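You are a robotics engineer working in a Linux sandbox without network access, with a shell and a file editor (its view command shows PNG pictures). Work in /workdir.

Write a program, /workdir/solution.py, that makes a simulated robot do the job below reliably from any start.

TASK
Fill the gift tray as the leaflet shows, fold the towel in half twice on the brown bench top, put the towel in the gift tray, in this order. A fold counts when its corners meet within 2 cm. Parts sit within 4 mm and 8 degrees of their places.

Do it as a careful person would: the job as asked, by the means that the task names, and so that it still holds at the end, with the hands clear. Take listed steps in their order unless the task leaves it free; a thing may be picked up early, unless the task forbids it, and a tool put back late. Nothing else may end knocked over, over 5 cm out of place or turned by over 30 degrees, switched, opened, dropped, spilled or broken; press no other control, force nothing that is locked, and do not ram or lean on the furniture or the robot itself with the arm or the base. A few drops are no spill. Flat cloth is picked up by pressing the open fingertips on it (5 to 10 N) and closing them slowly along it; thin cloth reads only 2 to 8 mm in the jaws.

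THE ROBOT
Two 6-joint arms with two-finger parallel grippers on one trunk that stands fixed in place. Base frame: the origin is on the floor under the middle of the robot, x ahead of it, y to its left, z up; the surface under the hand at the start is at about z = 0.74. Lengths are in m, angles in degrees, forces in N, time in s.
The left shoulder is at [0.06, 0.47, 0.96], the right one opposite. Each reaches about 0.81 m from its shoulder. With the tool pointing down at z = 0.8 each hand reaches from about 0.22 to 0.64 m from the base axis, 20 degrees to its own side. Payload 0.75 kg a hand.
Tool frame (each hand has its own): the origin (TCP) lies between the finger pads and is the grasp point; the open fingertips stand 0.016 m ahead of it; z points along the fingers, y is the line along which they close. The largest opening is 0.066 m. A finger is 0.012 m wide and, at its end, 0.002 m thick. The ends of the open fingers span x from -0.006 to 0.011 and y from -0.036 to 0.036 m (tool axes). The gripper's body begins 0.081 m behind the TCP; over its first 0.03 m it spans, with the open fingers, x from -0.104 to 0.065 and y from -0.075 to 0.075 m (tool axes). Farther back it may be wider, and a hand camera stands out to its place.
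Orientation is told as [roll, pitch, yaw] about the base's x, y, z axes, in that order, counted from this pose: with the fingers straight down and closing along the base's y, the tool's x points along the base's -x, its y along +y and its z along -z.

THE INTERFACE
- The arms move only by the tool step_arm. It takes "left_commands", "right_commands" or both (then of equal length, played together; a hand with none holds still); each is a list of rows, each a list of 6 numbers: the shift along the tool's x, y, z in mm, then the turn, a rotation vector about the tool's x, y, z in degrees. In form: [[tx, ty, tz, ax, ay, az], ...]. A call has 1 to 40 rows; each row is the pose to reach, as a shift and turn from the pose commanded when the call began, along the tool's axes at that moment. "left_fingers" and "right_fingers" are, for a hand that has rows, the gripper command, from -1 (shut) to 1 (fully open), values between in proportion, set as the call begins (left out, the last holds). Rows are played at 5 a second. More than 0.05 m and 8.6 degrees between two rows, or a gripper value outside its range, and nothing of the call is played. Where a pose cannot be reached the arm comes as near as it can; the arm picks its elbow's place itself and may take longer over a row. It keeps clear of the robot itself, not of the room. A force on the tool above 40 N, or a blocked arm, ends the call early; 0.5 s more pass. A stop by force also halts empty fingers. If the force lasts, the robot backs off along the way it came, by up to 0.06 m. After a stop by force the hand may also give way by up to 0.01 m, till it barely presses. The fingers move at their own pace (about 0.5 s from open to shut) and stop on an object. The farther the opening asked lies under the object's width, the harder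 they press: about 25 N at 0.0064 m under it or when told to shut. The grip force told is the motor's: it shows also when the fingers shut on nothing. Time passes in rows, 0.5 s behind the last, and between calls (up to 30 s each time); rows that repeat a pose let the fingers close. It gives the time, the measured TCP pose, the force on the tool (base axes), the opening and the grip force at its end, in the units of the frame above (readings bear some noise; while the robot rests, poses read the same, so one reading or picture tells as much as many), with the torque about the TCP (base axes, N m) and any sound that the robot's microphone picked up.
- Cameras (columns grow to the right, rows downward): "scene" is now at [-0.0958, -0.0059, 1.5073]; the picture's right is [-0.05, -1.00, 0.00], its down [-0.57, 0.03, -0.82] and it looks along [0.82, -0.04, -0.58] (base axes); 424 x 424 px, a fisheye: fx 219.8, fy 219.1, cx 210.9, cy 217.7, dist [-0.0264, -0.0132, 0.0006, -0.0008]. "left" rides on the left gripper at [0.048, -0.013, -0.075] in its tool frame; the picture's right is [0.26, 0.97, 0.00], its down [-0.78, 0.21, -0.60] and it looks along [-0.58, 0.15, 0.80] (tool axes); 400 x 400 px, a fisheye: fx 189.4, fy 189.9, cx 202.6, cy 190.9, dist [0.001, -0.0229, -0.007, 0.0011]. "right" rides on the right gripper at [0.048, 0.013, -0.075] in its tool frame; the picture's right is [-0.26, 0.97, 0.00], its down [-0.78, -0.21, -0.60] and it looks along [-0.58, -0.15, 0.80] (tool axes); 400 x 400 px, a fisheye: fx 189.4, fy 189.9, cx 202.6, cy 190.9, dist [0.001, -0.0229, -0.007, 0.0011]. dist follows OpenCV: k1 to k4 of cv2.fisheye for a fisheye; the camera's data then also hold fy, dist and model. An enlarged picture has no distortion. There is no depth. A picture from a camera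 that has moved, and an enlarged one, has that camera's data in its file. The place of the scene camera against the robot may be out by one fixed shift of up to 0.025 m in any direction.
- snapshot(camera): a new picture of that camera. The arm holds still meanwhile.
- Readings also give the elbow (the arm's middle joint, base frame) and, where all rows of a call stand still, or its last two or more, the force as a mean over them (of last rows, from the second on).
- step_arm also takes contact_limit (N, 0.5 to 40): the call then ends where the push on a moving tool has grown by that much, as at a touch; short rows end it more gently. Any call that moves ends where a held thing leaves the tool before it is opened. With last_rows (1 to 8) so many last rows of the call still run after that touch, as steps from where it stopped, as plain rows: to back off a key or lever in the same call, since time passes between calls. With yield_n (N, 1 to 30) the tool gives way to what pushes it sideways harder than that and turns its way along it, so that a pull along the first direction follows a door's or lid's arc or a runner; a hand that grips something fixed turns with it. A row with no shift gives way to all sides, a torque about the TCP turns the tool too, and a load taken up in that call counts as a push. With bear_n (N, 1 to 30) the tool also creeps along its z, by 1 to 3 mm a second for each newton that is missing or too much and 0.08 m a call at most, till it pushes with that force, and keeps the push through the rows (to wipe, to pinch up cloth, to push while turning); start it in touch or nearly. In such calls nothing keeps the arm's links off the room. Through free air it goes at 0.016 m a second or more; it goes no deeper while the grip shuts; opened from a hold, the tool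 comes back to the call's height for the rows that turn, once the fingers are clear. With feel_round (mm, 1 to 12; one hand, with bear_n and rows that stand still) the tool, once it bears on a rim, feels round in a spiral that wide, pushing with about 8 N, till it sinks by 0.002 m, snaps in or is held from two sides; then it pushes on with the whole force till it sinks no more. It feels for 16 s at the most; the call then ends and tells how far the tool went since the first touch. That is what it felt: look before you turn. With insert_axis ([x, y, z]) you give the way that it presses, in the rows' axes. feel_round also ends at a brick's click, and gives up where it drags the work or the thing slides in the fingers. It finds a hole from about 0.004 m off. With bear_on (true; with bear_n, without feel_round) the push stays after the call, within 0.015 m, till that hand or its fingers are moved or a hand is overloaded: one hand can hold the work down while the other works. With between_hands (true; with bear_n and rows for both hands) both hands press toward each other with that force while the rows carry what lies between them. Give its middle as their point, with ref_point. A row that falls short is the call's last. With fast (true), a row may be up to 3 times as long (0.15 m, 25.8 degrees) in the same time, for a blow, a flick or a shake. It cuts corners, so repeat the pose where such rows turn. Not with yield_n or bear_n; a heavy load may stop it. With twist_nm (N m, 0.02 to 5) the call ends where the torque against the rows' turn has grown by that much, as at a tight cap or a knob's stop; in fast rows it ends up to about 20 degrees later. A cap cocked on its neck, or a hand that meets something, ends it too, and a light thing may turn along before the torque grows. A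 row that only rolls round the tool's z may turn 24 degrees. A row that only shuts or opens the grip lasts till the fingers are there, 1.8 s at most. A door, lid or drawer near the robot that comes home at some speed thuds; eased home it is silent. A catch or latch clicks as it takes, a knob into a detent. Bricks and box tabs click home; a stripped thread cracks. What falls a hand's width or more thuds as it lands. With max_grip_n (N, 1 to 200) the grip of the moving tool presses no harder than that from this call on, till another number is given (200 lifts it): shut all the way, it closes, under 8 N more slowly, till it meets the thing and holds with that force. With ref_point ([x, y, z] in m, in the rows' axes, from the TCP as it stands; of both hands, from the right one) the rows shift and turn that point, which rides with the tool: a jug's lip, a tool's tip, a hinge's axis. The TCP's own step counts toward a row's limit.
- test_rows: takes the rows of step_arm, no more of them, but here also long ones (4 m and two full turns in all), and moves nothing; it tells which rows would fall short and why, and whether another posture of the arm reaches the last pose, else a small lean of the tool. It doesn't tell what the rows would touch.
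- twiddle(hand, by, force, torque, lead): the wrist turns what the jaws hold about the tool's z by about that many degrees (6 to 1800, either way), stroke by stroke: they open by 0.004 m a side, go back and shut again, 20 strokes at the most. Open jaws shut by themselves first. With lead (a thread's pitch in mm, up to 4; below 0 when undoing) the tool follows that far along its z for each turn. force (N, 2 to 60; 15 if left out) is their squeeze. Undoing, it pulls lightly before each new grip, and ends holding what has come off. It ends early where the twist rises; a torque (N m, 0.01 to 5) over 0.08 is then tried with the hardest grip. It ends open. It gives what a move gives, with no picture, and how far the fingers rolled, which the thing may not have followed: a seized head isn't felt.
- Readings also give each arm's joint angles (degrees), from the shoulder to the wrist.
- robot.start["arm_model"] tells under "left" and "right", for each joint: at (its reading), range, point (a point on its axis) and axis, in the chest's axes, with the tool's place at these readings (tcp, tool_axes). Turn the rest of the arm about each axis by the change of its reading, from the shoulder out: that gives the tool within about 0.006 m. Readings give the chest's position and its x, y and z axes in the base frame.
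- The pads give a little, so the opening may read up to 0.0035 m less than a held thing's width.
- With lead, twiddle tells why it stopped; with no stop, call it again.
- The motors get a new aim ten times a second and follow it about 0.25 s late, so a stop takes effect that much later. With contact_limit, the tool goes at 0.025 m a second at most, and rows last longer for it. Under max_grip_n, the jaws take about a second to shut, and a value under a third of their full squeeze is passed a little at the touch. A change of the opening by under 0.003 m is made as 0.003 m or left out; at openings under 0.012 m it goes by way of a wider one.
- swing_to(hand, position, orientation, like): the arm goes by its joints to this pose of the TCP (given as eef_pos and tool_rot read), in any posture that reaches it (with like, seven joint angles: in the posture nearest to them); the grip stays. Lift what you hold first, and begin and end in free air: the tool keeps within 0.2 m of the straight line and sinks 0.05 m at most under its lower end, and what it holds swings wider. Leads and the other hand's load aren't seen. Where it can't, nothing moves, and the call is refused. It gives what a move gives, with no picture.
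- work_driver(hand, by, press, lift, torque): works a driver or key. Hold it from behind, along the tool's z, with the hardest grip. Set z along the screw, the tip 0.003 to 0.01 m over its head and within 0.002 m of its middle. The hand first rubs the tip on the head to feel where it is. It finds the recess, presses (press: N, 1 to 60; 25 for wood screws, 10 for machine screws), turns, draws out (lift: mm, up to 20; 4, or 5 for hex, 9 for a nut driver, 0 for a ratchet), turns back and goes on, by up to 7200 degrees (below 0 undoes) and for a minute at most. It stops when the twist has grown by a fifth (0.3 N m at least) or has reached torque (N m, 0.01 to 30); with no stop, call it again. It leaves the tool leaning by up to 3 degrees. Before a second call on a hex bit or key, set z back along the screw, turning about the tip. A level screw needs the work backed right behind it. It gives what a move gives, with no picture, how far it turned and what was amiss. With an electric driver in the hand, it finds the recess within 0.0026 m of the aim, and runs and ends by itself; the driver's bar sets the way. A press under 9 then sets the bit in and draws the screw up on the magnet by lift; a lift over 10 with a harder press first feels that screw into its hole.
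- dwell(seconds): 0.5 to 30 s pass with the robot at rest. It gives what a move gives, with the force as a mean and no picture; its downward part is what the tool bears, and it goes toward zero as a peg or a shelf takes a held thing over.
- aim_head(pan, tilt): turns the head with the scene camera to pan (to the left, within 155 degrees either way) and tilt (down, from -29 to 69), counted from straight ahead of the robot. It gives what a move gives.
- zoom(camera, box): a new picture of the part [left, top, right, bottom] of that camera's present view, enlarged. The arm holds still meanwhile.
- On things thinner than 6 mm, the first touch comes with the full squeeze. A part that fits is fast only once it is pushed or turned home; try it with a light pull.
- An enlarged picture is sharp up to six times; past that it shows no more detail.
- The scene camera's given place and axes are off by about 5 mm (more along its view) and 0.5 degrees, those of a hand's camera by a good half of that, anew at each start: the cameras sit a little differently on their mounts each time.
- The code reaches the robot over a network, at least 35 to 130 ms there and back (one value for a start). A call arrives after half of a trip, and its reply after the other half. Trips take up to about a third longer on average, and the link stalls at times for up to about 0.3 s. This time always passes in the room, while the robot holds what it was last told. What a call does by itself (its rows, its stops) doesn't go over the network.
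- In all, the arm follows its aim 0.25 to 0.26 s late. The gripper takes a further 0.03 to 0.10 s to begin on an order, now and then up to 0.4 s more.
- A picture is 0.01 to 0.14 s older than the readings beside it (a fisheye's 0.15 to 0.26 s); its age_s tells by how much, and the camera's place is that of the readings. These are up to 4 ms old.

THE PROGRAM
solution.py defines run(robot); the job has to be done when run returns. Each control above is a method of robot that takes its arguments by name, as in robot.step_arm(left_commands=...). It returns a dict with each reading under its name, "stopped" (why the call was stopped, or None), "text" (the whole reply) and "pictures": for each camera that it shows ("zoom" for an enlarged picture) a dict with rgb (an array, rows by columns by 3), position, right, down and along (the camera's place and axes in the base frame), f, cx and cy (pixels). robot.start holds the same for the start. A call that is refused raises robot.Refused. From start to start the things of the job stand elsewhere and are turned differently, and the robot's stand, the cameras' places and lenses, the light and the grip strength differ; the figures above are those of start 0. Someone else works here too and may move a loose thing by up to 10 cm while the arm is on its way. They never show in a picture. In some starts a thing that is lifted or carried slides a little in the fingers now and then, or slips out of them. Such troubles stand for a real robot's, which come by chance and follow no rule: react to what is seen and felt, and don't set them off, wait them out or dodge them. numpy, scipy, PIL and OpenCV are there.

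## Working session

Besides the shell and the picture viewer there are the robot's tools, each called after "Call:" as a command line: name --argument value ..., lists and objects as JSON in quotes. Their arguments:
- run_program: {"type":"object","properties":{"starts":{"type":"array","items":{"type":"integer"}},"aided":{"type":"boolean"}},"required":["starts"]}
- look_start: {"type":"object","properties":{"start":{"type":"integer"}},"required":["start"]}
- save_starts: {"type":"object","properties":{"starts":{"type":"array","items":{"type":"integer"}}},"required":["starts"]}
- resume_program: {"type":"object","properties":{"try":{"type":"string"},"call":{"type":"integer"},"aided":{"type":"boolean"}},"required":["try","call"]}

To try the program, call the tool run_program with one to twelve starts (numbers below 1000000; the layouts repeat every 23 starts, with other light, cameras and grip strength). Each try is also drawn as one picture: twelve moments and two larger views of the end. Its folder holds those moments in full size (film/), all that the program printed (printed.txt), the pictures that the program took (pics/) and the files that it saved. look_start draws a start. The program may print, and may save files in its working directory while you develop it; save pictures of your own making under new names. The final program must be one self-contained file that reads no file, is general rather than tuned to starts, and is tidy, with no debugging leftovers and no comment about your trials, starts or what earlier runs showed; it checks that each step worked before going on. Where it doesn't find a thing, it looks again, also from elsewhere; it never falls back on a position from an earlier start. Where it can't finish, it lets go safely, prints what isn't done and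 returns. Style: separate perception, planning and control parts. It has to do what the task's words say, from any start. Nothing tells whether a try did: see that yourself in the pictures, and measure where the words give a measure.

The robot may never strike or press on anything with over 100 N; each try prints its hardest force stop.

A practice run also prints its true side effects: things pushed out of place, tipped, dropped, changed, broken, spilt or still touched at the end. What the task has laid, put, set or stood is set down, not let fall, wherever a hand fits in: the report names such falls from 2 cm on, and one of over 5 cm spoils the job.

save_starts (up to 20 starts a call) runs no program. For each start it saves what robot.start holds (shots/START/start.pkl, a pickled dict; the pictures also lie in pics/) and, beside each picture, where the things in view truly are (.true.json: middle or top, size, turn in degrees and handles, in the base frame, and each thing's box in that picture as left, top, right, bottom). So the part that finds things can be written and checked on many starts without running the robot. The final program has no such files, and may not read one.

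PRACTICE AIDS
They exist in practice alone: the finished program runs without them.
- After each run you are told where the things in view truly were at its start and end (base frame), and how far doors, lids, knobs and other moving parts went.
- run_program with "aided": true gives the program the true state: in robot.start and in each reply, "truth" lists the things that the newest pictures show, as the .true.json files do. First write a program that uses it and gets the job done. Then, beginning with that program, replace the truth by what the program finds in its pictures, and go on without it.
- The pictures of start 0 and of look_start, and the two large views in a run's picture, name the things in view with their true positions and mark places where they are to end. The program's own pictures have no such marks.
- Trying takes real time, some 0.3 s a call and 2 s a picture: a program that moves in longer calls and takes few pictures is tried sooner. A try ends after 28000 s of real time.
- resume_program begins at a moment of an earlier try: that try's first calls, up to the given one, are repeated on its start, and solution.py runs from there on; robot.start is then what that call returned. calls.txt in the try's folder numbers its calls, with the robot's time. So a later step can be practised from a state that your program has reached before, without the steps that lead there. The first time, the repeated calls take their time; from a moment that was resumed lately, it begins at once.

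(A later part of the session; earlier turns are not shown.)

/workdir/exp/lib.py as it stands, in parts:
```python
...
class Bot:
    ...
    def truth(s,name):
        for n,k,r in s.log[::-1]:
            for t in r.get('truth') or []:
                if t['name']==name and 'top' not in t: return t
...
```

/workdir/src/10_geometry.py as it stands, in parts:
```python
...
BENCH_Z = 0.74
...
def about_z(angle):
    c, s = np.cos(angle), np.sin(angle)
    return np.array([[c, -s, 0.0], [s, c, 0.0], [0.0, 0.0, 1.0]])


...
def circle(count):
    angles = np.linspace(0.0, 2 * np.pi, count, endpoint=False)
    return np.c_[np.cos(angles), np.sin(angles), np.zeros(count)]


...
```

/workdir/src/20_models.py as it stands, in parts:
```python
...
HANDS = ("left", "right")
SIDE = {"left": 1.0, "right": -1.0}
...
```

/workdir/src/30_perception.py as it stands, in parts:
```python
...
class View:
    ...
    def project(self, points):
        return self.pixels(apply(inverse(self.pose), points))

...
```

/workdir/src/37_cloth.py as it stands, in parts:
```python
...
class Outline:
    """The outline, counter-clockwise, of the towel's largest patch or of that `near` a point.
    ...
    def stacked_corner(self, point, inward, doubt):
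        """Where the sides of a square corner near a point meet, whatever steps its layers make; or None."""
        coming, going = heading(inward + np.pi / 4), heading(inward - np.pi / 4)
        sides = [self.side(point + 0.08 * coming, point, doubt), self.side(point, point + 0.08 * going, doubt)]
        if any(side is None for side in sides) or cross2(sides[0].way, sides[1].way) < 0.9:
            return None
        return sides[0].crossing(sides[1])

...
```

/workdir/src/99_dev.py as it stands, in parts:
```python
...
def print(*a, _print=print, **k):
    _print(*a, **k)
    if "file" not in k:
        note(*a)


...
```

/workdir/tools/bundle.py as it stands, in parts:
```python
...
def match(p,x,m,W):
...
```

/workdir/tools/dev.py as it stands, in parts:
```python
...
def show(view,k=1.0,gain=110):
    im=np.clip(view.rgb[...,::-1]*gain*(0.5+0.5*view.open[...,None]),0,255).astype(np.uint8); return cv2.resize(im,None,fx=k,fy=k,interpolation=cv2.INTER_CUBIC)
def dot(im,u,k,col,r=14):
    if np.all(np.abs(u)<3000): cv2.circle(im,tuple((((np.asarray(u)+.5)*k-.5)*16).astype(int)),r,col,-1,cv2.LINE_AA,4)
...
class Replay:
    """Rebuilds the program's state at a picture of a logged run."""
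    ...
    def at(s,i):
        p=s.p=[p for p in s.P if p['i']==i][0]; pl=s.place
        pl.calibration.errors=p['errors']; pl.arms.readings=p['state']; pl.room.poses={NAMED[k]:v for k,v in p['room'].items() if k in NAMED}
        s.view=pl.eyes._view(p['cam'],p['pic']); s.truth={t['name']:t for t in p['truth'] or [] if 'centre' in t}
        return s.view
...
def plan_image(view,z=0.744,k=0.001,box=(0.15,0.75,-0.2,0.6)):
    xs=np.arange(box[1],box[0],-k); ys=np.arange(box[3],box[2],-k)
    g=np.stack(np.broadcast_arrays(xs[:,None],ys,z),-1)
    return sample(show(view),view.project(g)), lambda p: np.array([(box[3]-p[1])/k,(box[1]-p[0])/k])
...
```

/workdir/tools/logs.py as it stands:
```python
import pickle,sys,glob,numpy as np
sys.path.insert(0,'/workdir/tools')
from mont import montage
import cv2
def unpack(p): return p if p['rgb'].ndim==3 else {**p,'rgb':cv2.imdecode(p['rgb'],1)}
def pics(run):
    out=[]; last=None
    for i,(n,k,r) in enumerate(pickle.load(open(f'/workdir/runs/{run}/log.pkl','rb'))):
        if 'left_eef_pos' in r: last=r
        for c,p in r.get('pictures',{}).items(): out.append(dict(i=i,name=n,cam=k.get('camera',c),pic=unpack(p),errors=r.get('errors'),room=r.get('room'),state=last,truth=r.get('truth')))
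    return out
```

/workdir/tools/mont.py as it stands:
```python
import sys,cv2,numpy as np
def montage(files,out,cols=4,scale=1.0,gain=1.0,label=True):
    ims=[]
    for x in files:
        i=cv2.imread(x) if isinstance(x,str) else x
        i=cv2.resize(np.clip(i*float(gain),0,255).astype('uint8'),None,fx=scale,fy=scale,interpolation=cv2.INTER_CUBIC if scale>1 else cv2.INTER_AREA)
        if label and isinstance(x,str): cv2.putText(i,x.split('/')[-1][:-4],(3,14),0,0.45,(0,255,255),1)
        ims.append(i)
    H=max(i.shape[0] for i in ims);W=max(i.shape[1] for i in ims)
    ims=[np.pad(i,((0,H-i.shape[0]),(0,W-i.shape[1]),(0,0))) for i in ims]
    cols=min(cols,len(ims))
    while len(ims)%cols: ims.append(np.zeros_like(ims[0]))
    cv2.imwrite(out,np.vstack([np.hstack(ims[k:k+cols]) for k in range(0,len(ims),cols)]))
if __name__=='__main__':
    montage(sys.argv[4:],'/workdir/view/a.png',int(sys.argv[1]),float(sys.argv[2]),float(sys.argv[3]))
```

```bash
cd /workdir && sed -n 75,312p src/50_planning.py
```

```text
    share = np.arange(1, count + 1) / count
    return share - 0.6 * np.sin(2 * np.pi * share) / (2 * np.pi)


def joint_line(hand, start, end, step=ROW_STEP):
    """Rows of joint angles that sweep from one posture to another."""
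    poses = [CHAINS[hand].forward(start + share * (end - start)) for share in np.linspace(0, 1, 9)]
    moves = np.array([difference(b, a) for a, b in itertools.pairwise(poses)])
    count = 8 * 1.6 * max(np.linalg.norm(moves[:, :3], axis=1).max() / (1.4 * step),
                          np.linalg.norm(moves[:, 3:], axis=1).max() / ROW_TURN)
    return [start + share * (end - start) for share in eased(max(1, int(np.ceil(count))))]


def pose_line(start, end, step=ROW_STEP):
    """Tool poses along the straight line from one to another."""
    change = difference(end, start)
    count = 1.6 * max(np.linalg.norm(change[:3]) / (1.4 * step), np.linalg.norm(change[3:]) / ROW_TURN)
    return [nudged(start, share * change) for share in eased(max(1, int(np.ceil(count))))]


def plan_travel(room, hand, start, end, shape, without=()):
    """Rows of joint angles from one posture to another that keep clear of things, or None."""
    chain = CHAINS[hand]

    def raised(joints, lift, pull):
        pose = chain.forward(joints)
        inward = unit((chain.shoulder - pose[:3, 3]) * [1.0, 1.0, 0.0])
        return chain.limited(chain.backward(shifted(pose, lift * UP + pull * inward)))

    def gap(joints):
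        return room.arm_gap(hand, joints, shape, without)

    level = max(chain.forward(start)[2, 3], chain.forward(end)[2, 3])
    ends = gap(start), gap(end)
    best, best_lack = None, 0.008
    for lift, pull in ((None, 0.0), (0.0, 0.0), (0.04, 0.0), (0.08, 0.0), (0.08, 0.06),
                       (0.13, 0.03), (0.13, 0.12), (0.2, 0.1)):
        vias = [] if lift is None else [
            raised(joints, level + lift - chain.forward(joints)[2, 3], pull)
            for joints in (start, end)]
        rows = [row for a, b in itertools.pairwise([start, *vias, end])
                for row in joint_line(hand, a, b)]
        tips = np.array([chain.forward(row)[:3, 3] for row in rows])
        wanted = np.min([np.full(len(rows), 0.03)] + [
            least - 0.001 + 0.15 * np.linalg.norm(tips - chain.forward(joints)[:3, 3], axis=1)
            for least, joints in zip(ends, (start, end))], axis=0)
        lack = max(need - gap(row) for need, row in zip(wanted, rows))
        if lack <= 0:
            return rows
        if lack < best_lack:
            best, best_lack = rows, lack
    return best


def plan_tray_views(room, hand, tray):
    """Tool poses, as different as may be, from which a hand's camera sees the tray."""
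    middle = apply(tray, TRAY.middle)
    toward = bearing(middle - CHAINS[hand].shoulder)
    mount = room.calibration.mount(hand)
    sight = unit([-0.35, 0.08 * SIDE[hand], 0.93])
    wishes = ((0, 0, 0), (0, 5, 85), (0, 5, -85), (40, 30, -30), (-40, 30, 30), (0, 35, 0))
    if hand == "left":
        wishes = ((0, 30, 0), (0, 45, 60), (0, 45, -60), (-25, 20, 10))
    poses = []
    for swing, tilt, spin in np.radians(wishes):
        for distance, lean in itertools.product((0.27, 0.32, 0.38, 0.45, 0.53), (0.0, 0.2, 0.4)):
            axes = tool_axes(toward + swing, tilt + lean, spin)
            pose = frame(middle - axes @ (distance * sight + mount[:3, 3]), axes)
            joints = room.calibration.joints(hand, pose)
            if room.reach(hand, pose) > 0.1 and room.arm_gap(
                    hand, joints, gripper_points(FULL_OPENING)) > 0.039:
                poses.append(pose)
                break
    return poses


@dataclass
class Transfer:
    """One way to carry a part. `grip` is the tool's pose in its frame as the jaws close."""
    part: Part
    hand: str
    grip: np.ndarray
    goal: np.ndarray
    cost: float
    final: bool = False


# The jaws' play on each side and the least gap from other things, when taking and when releasing.
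TAKING, RELEASING = (0.010, 0.006), (0.0035, 0.003)
RELEASE_HEIGHT = 0.002


def squared(part, grip):
    """The grip once the closing jaws have turned a box to face them."""
    skew = 0.0 if part.round else wrap(bearing(grip[:3, 1]), np.pi / 2)
    return frame(axes=about_z(-skew)) @ grip


def gripped(part, grip):
    """The part's pose in the tool's frame once the jaws have shut at this grip."""
    held = inverse(squared(part, grip))
    return shifted(held, [0.0, -apply(held, grip[2, 3] * UP)[1], 0.0])


def grip_width(part, grip):
    between_jaws = part.cloud[part.cloud[:, 2] > grip[2, 3] - 0.018]
    return float(np.ptp(between_jaws @ grip[:3, 1]))


def open_for(part, grip, play):
    return round(min(FULL_OPENING, grip_width(part, grip) + 2 * play), 3)


def hover_height(part, pose, tool):
    """How far over a grasp the fingertips are well above the part."""
    return max(0.04, apply(pose, part.cloud)[:, 2].max() + 0.035 - tool[2, 3])


def grasp_cost(room, hand, part, pose, grip, purpose):
    """The cost of lowering the hand to this grip on the part at `pose`; inf if it cannot."""
    play, least_gap = purpose
    tool = pose @ grip
    column = [shifted(tool, share * hover_height(part, pose, tool) * UP) for share in (0, 0.5, 1)]
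    postures = [room.calibration.joints(hand, each) for each in column[::2]]
    reach = min(map(CHAINS[hand].margin, postures))
    if reach < np.radians(3.0):
        return np.inf
    shape = gripper_points(open_for(part, grip, play))
    if part.distance(apply(grip, shape)).min() < 0.002:
        return np.inf
    gap = AMPLE
    for each in column:
        gap = min(gap, room.gap(apply(each, shape), [part]))
        if gap < least_gap:
            return np.inf
    return (0.2 * (2 * least_gap / min(gap, 0.02)) ** 2 + 0.5 * ramp(reach, 0.35, 0.05)
            + 0.05 * postures[0][5] ** 2 + 0.1 * postures[0][3] ** 2)


def plan_transfer(room, hand, part, goals, tilts, skews=(0,)):
    """The cheapest way for a hand to take the part and stand it at one of the goals, or None."""
    pose = room.poses[part]
    yaws = np.radians(np.arange(0, 360, 15) if part.round else
                      np.add.outer([0, 90, 180, 270], skews).ravel())
    best = None
    for tilt, height in itertools.product(np.radians(tilts), part.grips):
        cost = 1.5 * tilt ** 2 + 0.25 * (height > part.grips[0])
        if best is not None and cost + 0.1 > best.cost:
            continue
        grips = [frame(height * UP, tool_axes(yaw, tilt)) @ frame(-GRIP_POINT) for yaw in yaws]
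        takes = [(grasp_cost(room, hand, part, pose, grip, TAKING)
                  + 12 * max(0.0, grip_width(part, grip) - 2 * part.half.min())
                  + 4 * np.linalg.norm(difference(squared(part, grip), grip)[3:]), grip)
                 for grip in grips if grip_width(part, grip) < FULL_OPENING - 0.01]
        takes = sorted((take for take in takes if take[0] < np.inf), key=lambda take: take[0])
        for take_cost, grip in takes[:1 if part.round else 4]:
            for goal, turn in itertools.product(goals, yaws if part.round else (0.0, np.pi)):
                goal = goal @ frame(axes=about_z(turn))
                total = cost + take_cost + grasp_cost(
                    room, hand, part, shifted(goal, RELEASE_HEIGHT * UP), squared(part, grip),
                    RELEASING)
                if total < (np.inf if best is None else best.cost):
                    best = Transfer(part, hand, grip, goal, total)
    return best


def plan_insertion(room, part):
    """A transfer by the right hand straight into the part's pocket, or None."""
    seat = room.poses[TRAY] @ TRAY.seat(part)
    plan = plan_transfer(room, "right", part, [seat], (0, 10, -10, 20, -20, 30, 40))
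    return plan and dataclasses.replace(plan, final=True)


def plan_relay(room, part, spots):
    """A transfer by either hand to a free spot from where the part is easy to insert, or None."""
    start = room.poses[part][:3, 3]
    post = np.array([0.03, 0.06, 0.09])[:, None] * UP
    crowding = np.array([AMPLE - room.thing_gap(spot + post, [part]) for spot in spots])
    spans = {hand: np.linalg.norm((spots - CHAINS[hand].shoulder)[:, :2], axis=1) for hand in HANDS}
    ways = np.linalg.norm(spots - start, axis=1)
    turns = np.radians([0] if part.round else [0, 30, 60, 90, 120, 150])
    plans = []
    for hand in HANDS:
        drawback = (12 * crowding + 0.5 * ways + 10.0 * (ways < 0.08)
                    + 8 * np.maximum(spans["right"] - 0.5, 0) + 4 * np.maximum(spans[hand] - 0.55, 0))
        for _ in range(min(4, len(spots))):
            spot = spots[np.argmin(drawback)]
            drawback[np.linalg.norm(spots - spot, axis=1) < 0.06] += 100.0
            first = plan_transfer(room, hand, part, [frame(spot, about_z(turn)) for turn in turns],
                                  (0, 15, -15, 30, 40, 50, 60, 75, 90), (0, 12, -12, 24, -24))
            if first is None:
                continue
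            second = plan_insertion(room.changed({part: first.goal}), part)
            if second:
                plans.append(dataclasses.replace(first, cost=first.cost + second.cost))
                break
    return min(plans, key=lambda plan: plan.cost, default=None)


def plan_delivery(room, plan, spots):
    """A new goal for a part in the hand: its pocket if that was meant, else a free spot; or None."""
    part, hand, grip = plan.part, plan.hand, squared(plan.part, plan.grip)
    yaws = np.radians(np.arange(0, 360, 15))
    seat = room.poses[TRAY] @ TRAY.seat(part)
    goals = [(seat @ frame(axes=about_z(yaw)), True) for yaw in yaws[::1 if part.round else 12]
             if plan.final]
    spans = np.linalg.norm((spots - CHAINS["right"].shoulder)[:, :2], axis=1)
    goals += [(frame(spot, about_z(yaw)), False)
              for spot in spots[np.argsort(np.abs(spans - 0.45))[:200:8]] for yaw in yaws[::3]]
    plans = [Transfer(part, hand, grip, goal, 5.0 * (not final) + grasp_cost(
        room, hand, part, shifted(goal, RELEASE_HEIGHT * UP), grip, RELEASING), final)
        for goal, final in goals]
    return min((plan for plan in plans if plan.cost < np.inf), key=lambda plan: plan.cost,
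               default=None)


def plan_next(room, waiting, spots):
    """The next transfer. Parts that will be hard to reach in their turn are moved closer first."""
    seats = {part: room.poses[TRAY] @ TRAY.seat(part) for part in waiting}
    later = {part: room.changed({other: seats[other] for other in waiting[:index]})
             for index, part in enumerate(waiting)}
    direct = {part: plan_insertion(later[part], part) for part in waiting}
    awkward = [part for part in waiting if direct[part] is None or direct[part].cost > 3.0]
    for part in awkward:
        relay = plan_relay(room, part, spots)
        if relay and (direct[part] is None or relay.cost < direct[part].cost - 0.5):
            return relay
    for part in awkward:
        if direct[part] or part is not waiting[0] and plan_relay(later[part], part, spots):
            continue
        others = sorted((other for other in waiting if other is not part), key=lambda other:
                        np.linalg.norm((room.poses[other] - room.poses[part])[:3, 3]))
        for blockers in (*itertools.combinations(others[:4], 1), *itertools.combinations(others[:4], 2)):
            if plan_relay(room.changed(dict.fromkeys(blockers)), part, spots):
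                for blocker in blockers:
                    if relay := plan_relay(room, blocker, spots):
                        return relay
    return direct[waiting[0]]
```

```bash
cd /workdir && python3 - <<'EOF'
import glob,re,numpy as np
np.set_printoptions(linewidth=200)
for r in sorted(glob.glob('/workdir/runs/082_*'),key=lambda r:int(r.split('start')[1])):
    S={}
    for l in open(r+'/notes.txt'):
        m=re.match(r'\[(\d+) \d+s\] STAT (\w+) (-?\d+) c2 (\[.*?\]) c1 (\[.*?\]) c3 (\[.*?\]) c4 (\[.*?\]) tips (.*) (\[[0-9., ]*\]) gaps',l)
        if m and m.group(2) not in S: S[m.group(2)]=[np.array(eval(m.group(k))) for k in (4,5,6,7,8,9)]
    if 'land1' not in S: continue
    c2,c1,c3,c4,t,o=S['land1']; q=S['square']
    print(r.split('start')[1].rjust(2),'L tips-c1',(t[0]-c1)[:2],'c4-tips',c4-t[0],'->',(q[3]-q[1])[:2],'fin-tips',(q[3]-q[1]-t[0]+c1)[:2],'| R tips-c2',t[1][:2],'c3-tips',c3-t[1],'->',q[2][:2],'fin-tips',(q[2]-t[1])[:2],(o*1e4).round())
EOF
grep -h "pressed" runs/082_start{0,2,3,5,7,17,21}/notes.txt | awk '{printf "%s %s %s %s %s | ", $4,$6,$7,$8,$9} NR%5==0 {print ""}' | cut -c1-70
```

```text
 0 L tips-c1 [ 38 -23] c4-tips [-5 -7  9] -> [  6 -13] fin-tips [-32  10] | R tips-c2 [23 13] c3-tips [ 0 -4 -2] -> [ 6 -7] fin-tips [-17 -20] [29. 29.]
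 2 L tips-c1 [ 43 -28] c4-tips [-3 -3  6] -> [  5 -23] fin-tips [-38   5] | R tips-c2 [24  3] c3-tips [ 2  0 -2] -> [  4 -12] fin-tips [-20 -15] [22. 22.]
 3 L tips-c1 [ 37 -22] c4-tips [-1 -2  5] -> [13 -8] fin-tips [-24  14] | R tips-c2 [26  3] c3-tips [ 7 -5  0] -> [11 -4] fin-tips [-15  -7] [27. 19.]
 4 L tips-c1 [ 37 -28] c4-tips [-4 -1  3] -> [  1 -14] fin-tips [-36  14] | R tips-c2 [24  6] c3-tips [-2 -1  0] -> [ 3 -8] fin-tips [-21 -14] [31. 36.]
 5 L tips-c1 [ 41 -24] c4-tips [-3 -3  3] -> [ 7 -7] fin-tips [-34  17] | R tips-c2 [20  8] c3-tips [-1 -1  4] -> [ 1 -2] fin-tips [-19 -10] [34. 25.]
 7 L tips-c1 [ 38 -24] c4-tips [-1 -3  7] -> [  2 -17] fin-tips [-36   7] | R tips-c2 [18  2] c3-tips [ 3 -2  4] -> [  2 -11] fin-tips [-16 -13] [43. 23.]
 8 L tips-c1 [ 40 -25] c4-tips [-1 -3  6] -> [ 13 -11] fin-tips [-27  14] | R tips-c2 [20  7] c3-tips [6 0 7] -> [ 0 -3] fin-tips [-20 -10] [32. 25.]
12 L tips-c1 [ 34 -26] c4-tips [-2 -1  6] -> [ -3 -13] fin-tips [-37  13] | R tips-c2 [22  9] c3-tips [-4  3 -4] -> [ 4 -5] fin-tips [-18 -14] [36. 27.]
17 L tips-c1 [ 36 -23] c4-tips [-1 -3  5] -> [ 15 -14] fin-tips [-21   9] | R tips-c2 [19 12] c3-tips [ 3 -2  2] -> [ 1 -7] fin-tips [-18 -19] [35. 24.]
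19 L tips-c1 [ 27 -27] c4-tips [ 3  3 20] -> [ -3 -17] fin-tips [-30  10] | R tips-c2 [19 11] c3-tips [ 4 -4  2] -> [  6 -11] fin-tips [-13 -22] [25. 29.]
21 L tips-c1 [ 27 -27] c4-tips [-5 -3  6] -> [ -4 -21] fin-tips [-31   6] | R tips-c2 [22  7] c3-tips [ 2 -4  0] -> [  6 -12] fin-tips [-16 -19] [29. 29.]
left [-1.5 1.5 -1. ] | right [-1.5 -1.7 -0.9] tilt | right [-2. -1.6 -
left [-1.4 1.9 -1. ] | right [-1.5 -0.6 1.5] tilt | right [2. 0.3 3.3]
left [-1.9 2.5 -2.1] tilt | right [-0.3 0.1 -0.4] tilt | right [-1. -3
left [-1.8 1.4 -0.2] tilt | right [ 1.1 -0. -0. | right [-0.9 -0.5 0.5
left [-0.5 2.1 -3. ] | right [ 0.2 -0.2 -0.9] | right [ 0.2 -1.7 -0.4]
left [-0.6 1.9 -0.9] tilt | right [-0.5 -0.5 -1.8] tilt | right [-1.3 
left [-1.3 3.4 -3.2] tilt | right [-3.2 -2.9 -0.7] tilt | right [-1.5 
```

```bash
cd /workdir && for s in 19 21 12 2; do grep -B9 "STAT land1" runs/082_start$s/notes.txt | grep "corner\|towel" | sed 's/array//g' | cut -c1-170 | tail -4 | grep -v "^$" ; done
```

```text
[289 532s]    towel [[305, 110, 3], [394, -130, 3], [480, -89, 120], [415, 128, 139]]
[289 532s] corner left [298.7 111. ] -24 [(([538.4, 195.9]), -116, 3)]
[291 533s]    towel [[305, 110, 3], [394, -130, 3], [480, -89, 120], [415, 128, 139]]
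[291 533s] corner right [ 389.1 -128.9] 66 [(([ 389.8, -127.9]), 67, 3)]
[407 761s]    towel [[285, 159, 3], [389, -72, 3], [473, -29, 119], [392, 180, 125]]
[407 761s] corner left [280.9 159.7] -20 [(([517., 265.]), -115, 1)]
[409 762s]    towel [[285, 159, 3], [389, -72, 3], [473, -29, 119], [392, 180, 125]]
[409 762s] corner right [386.7 -72.3] 70 [(([389.6, -73. ]), 72, 4)]
[319 576s]    towel [[292, 171, 3], [353, -77, 3], [440, -43, 117], [403, 171, 128]]
[319 576s] corner left [290.8 172.4] -31 [(([536.2, 232.4]), -125, 5)]
[321 578s]    towel [[292, 171, 3], [353, -77, 3], [440, -43, 116], [403, 171, 128]]
[321 578s] corner right [353.6 -77.1] 59 [(([355. , -78.2]), 62, 2)]
[263 490s]    towel [[267, 130, 3], [339, -116, 3], [431, -83, 117], [379, 131, 125]]
[263 490s] corner left [265.5 127. ] -29 [(([505.5, 196. ]), -122, 4)]
[265 492s]    towel [[267, 130, 3], [339, -116, 3], [431, -83, 117], [379, 131, 126]]
[265 492s] corner right [ 338.3 -119.6] 61 [(([ 340.2, -119.3]), 63, 3)]
```

```bash
cd /workdir && cat > /tmp/t1.py <<'EOF'
exec(open('/workdir/tools/dev.py').read())
ims=[];raw=[]
for run,i in (('082_start19',289),('082_start21',407),('082_start12',319),('082_start2',263)):
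    R=Replay(run); v=R.at(i); t=np.array(R.truth['towel']['own_corners']); o=Outline(v,0.004,t[0])
    im,f=plan_image(v,0.744,0.001,(0.2,0.6,-0.05,0.35)); im=np.ascontiguousarray(im)
    for q,s in zip(o.points,o.sure): cv2.circle(im,tuple(f(q).astype(int)),0,(0,255,0) if s else (0,0,255))
    for q in t: cv2.circle(im,tuple(f(q).astype(int)),3,(0,0,255),1)
    ims.append(im); r=show(v); dot(r,v.project(t[0]),1,(0,0,255),40); raw.append(r)
cv2.imwrite('/workdir/view/a.png',cv2.resize(np.vstack([np.hstack(raw),np.hstack(ims)]),None,fx=0.8,fy=0.8))
EOF
python3 /tmp/t1.py; grep -c "" /dev/null; for r in runs/082_*; do grep -B5 "STAT land1" $r/notes.txt | grep "corner left" | grep -o "array" | wc -l; done | tr '\n' ' '
```

```text
0
2 1 1 0 1 1 1 1 1 1 2 2 
```

View /workdir/view/a.png

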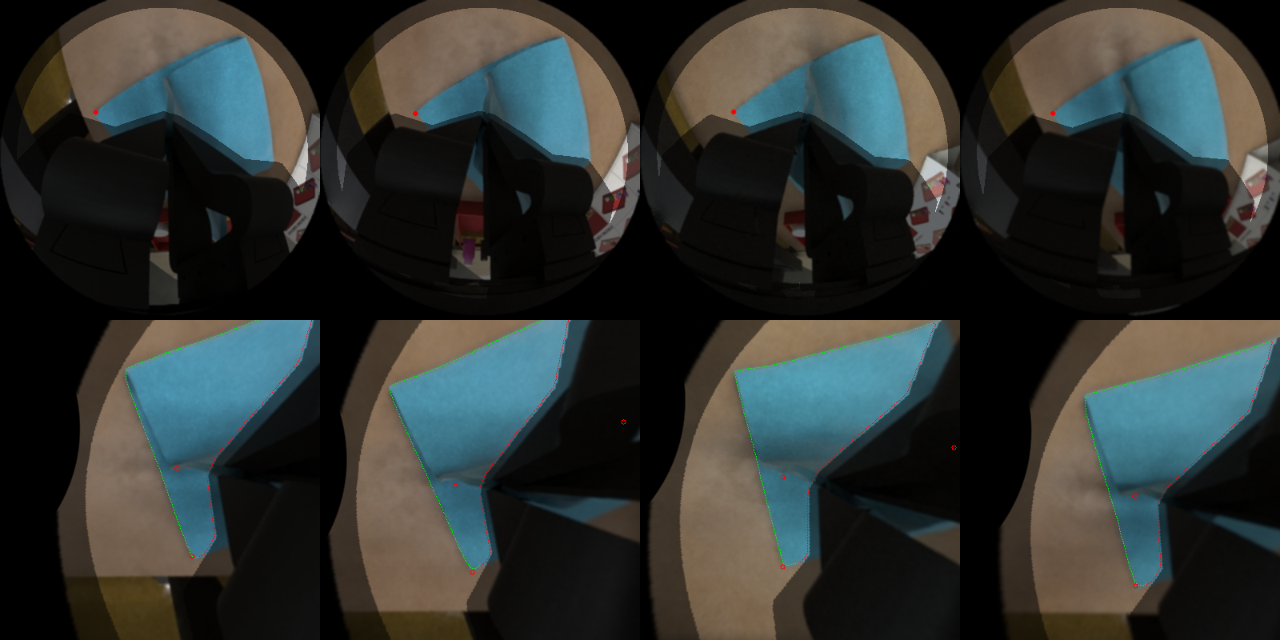

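```bash
cd /workdir && cat > /tmp/t1.py <<'EOF'
exec(open('/workdir/tools/dev.py').read())
import re
for run in sorted(glob.glob('/workdir/runs/082_*')):
    T=open(run+'/notes.txt').read().split('STAT land1'); run=run.split('/')[-1]
    if len(T)<2: continue
    R=Replay(run); out=[]
    for hand in HANDS:
        m=re.findall(r'\[(\d+) \d+s\] corner %s \[(.*?)\] (-?\d+)'%hand,T[0])[-1]
        v=R.at(int(m[0])); p=np.r_[[float(x)/1000 for x in m[1].split()],BENCH_Z]; inward=np.radians(int(m[2]))
        t=np.array(R.truth['towel']['own_corners']); t=t[np.argmin(np.linalg.norm(t-p,axis=1))]
        o=Outline(v,0.004,p); c=o.stacked_corner(p,inward,0.015); yaw=inward+SIDE[hand]*np.pi/4
        out.append(f"{hand} scene {((p-t)@about_z(yaw))[:2]*1000} hand {None if c is None else ((c-t)@about_z(yaw))[:2]*1000}")
    print(run,*out)
EOF
python3 /tmp/t1.py
```

```text
082_start0 left scene [1.8 3.2] hand [0.8 5.4] right scene [1.3 2.4] hand [1.3 2.7]
082_start12 left scene [-0.8  1.6] hand [ 0.4 -0.9] right scene [ 0.6 -0.2] hand [ 0.9 -0.8]
082_start17 left scene [-2.   2.9] hand None right scene [-2.   1.5] hand [-0.8  2.2]
082_start19 left scene [-5.5  3.2] hand None right scene [-4.2  2.8] hand [-3.8  3.7]
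082_start2 left scene [-2.3 -2.5] hand None right scene [-1.7 -3.3] hand [-0.6 -3. ]
082_start21 left scene [-3.4  2.4] hand None right scene [-2.2  0.7] hand [-0.5 -0.7]
082_start3 left scene [-2.5  2.1] hand [-2.1  1.2] right scene [-1.2  0.7] hand [-1.3  1.2]
082_start4 left scene [-0.  -1.4] hand [1.3 1.2] right scene [ 0.1 -1.2] hand [ 1.  -1.5]
082_start5 left scene [2.9 1.5] hand None right scene [ 2.2 -0.2] hand [ 1.8 -0.1]
082_start7 left scene [-1.7 -0.5] hand [-0.4  1.9] right scene [-3.4 -1.3] hand [-1. -0.]
082_start8 left scene [-0.9 -1.6] hand [3.  2.8] right scene [-1.1 -2.8] hand [-1.3 -2.5]
```

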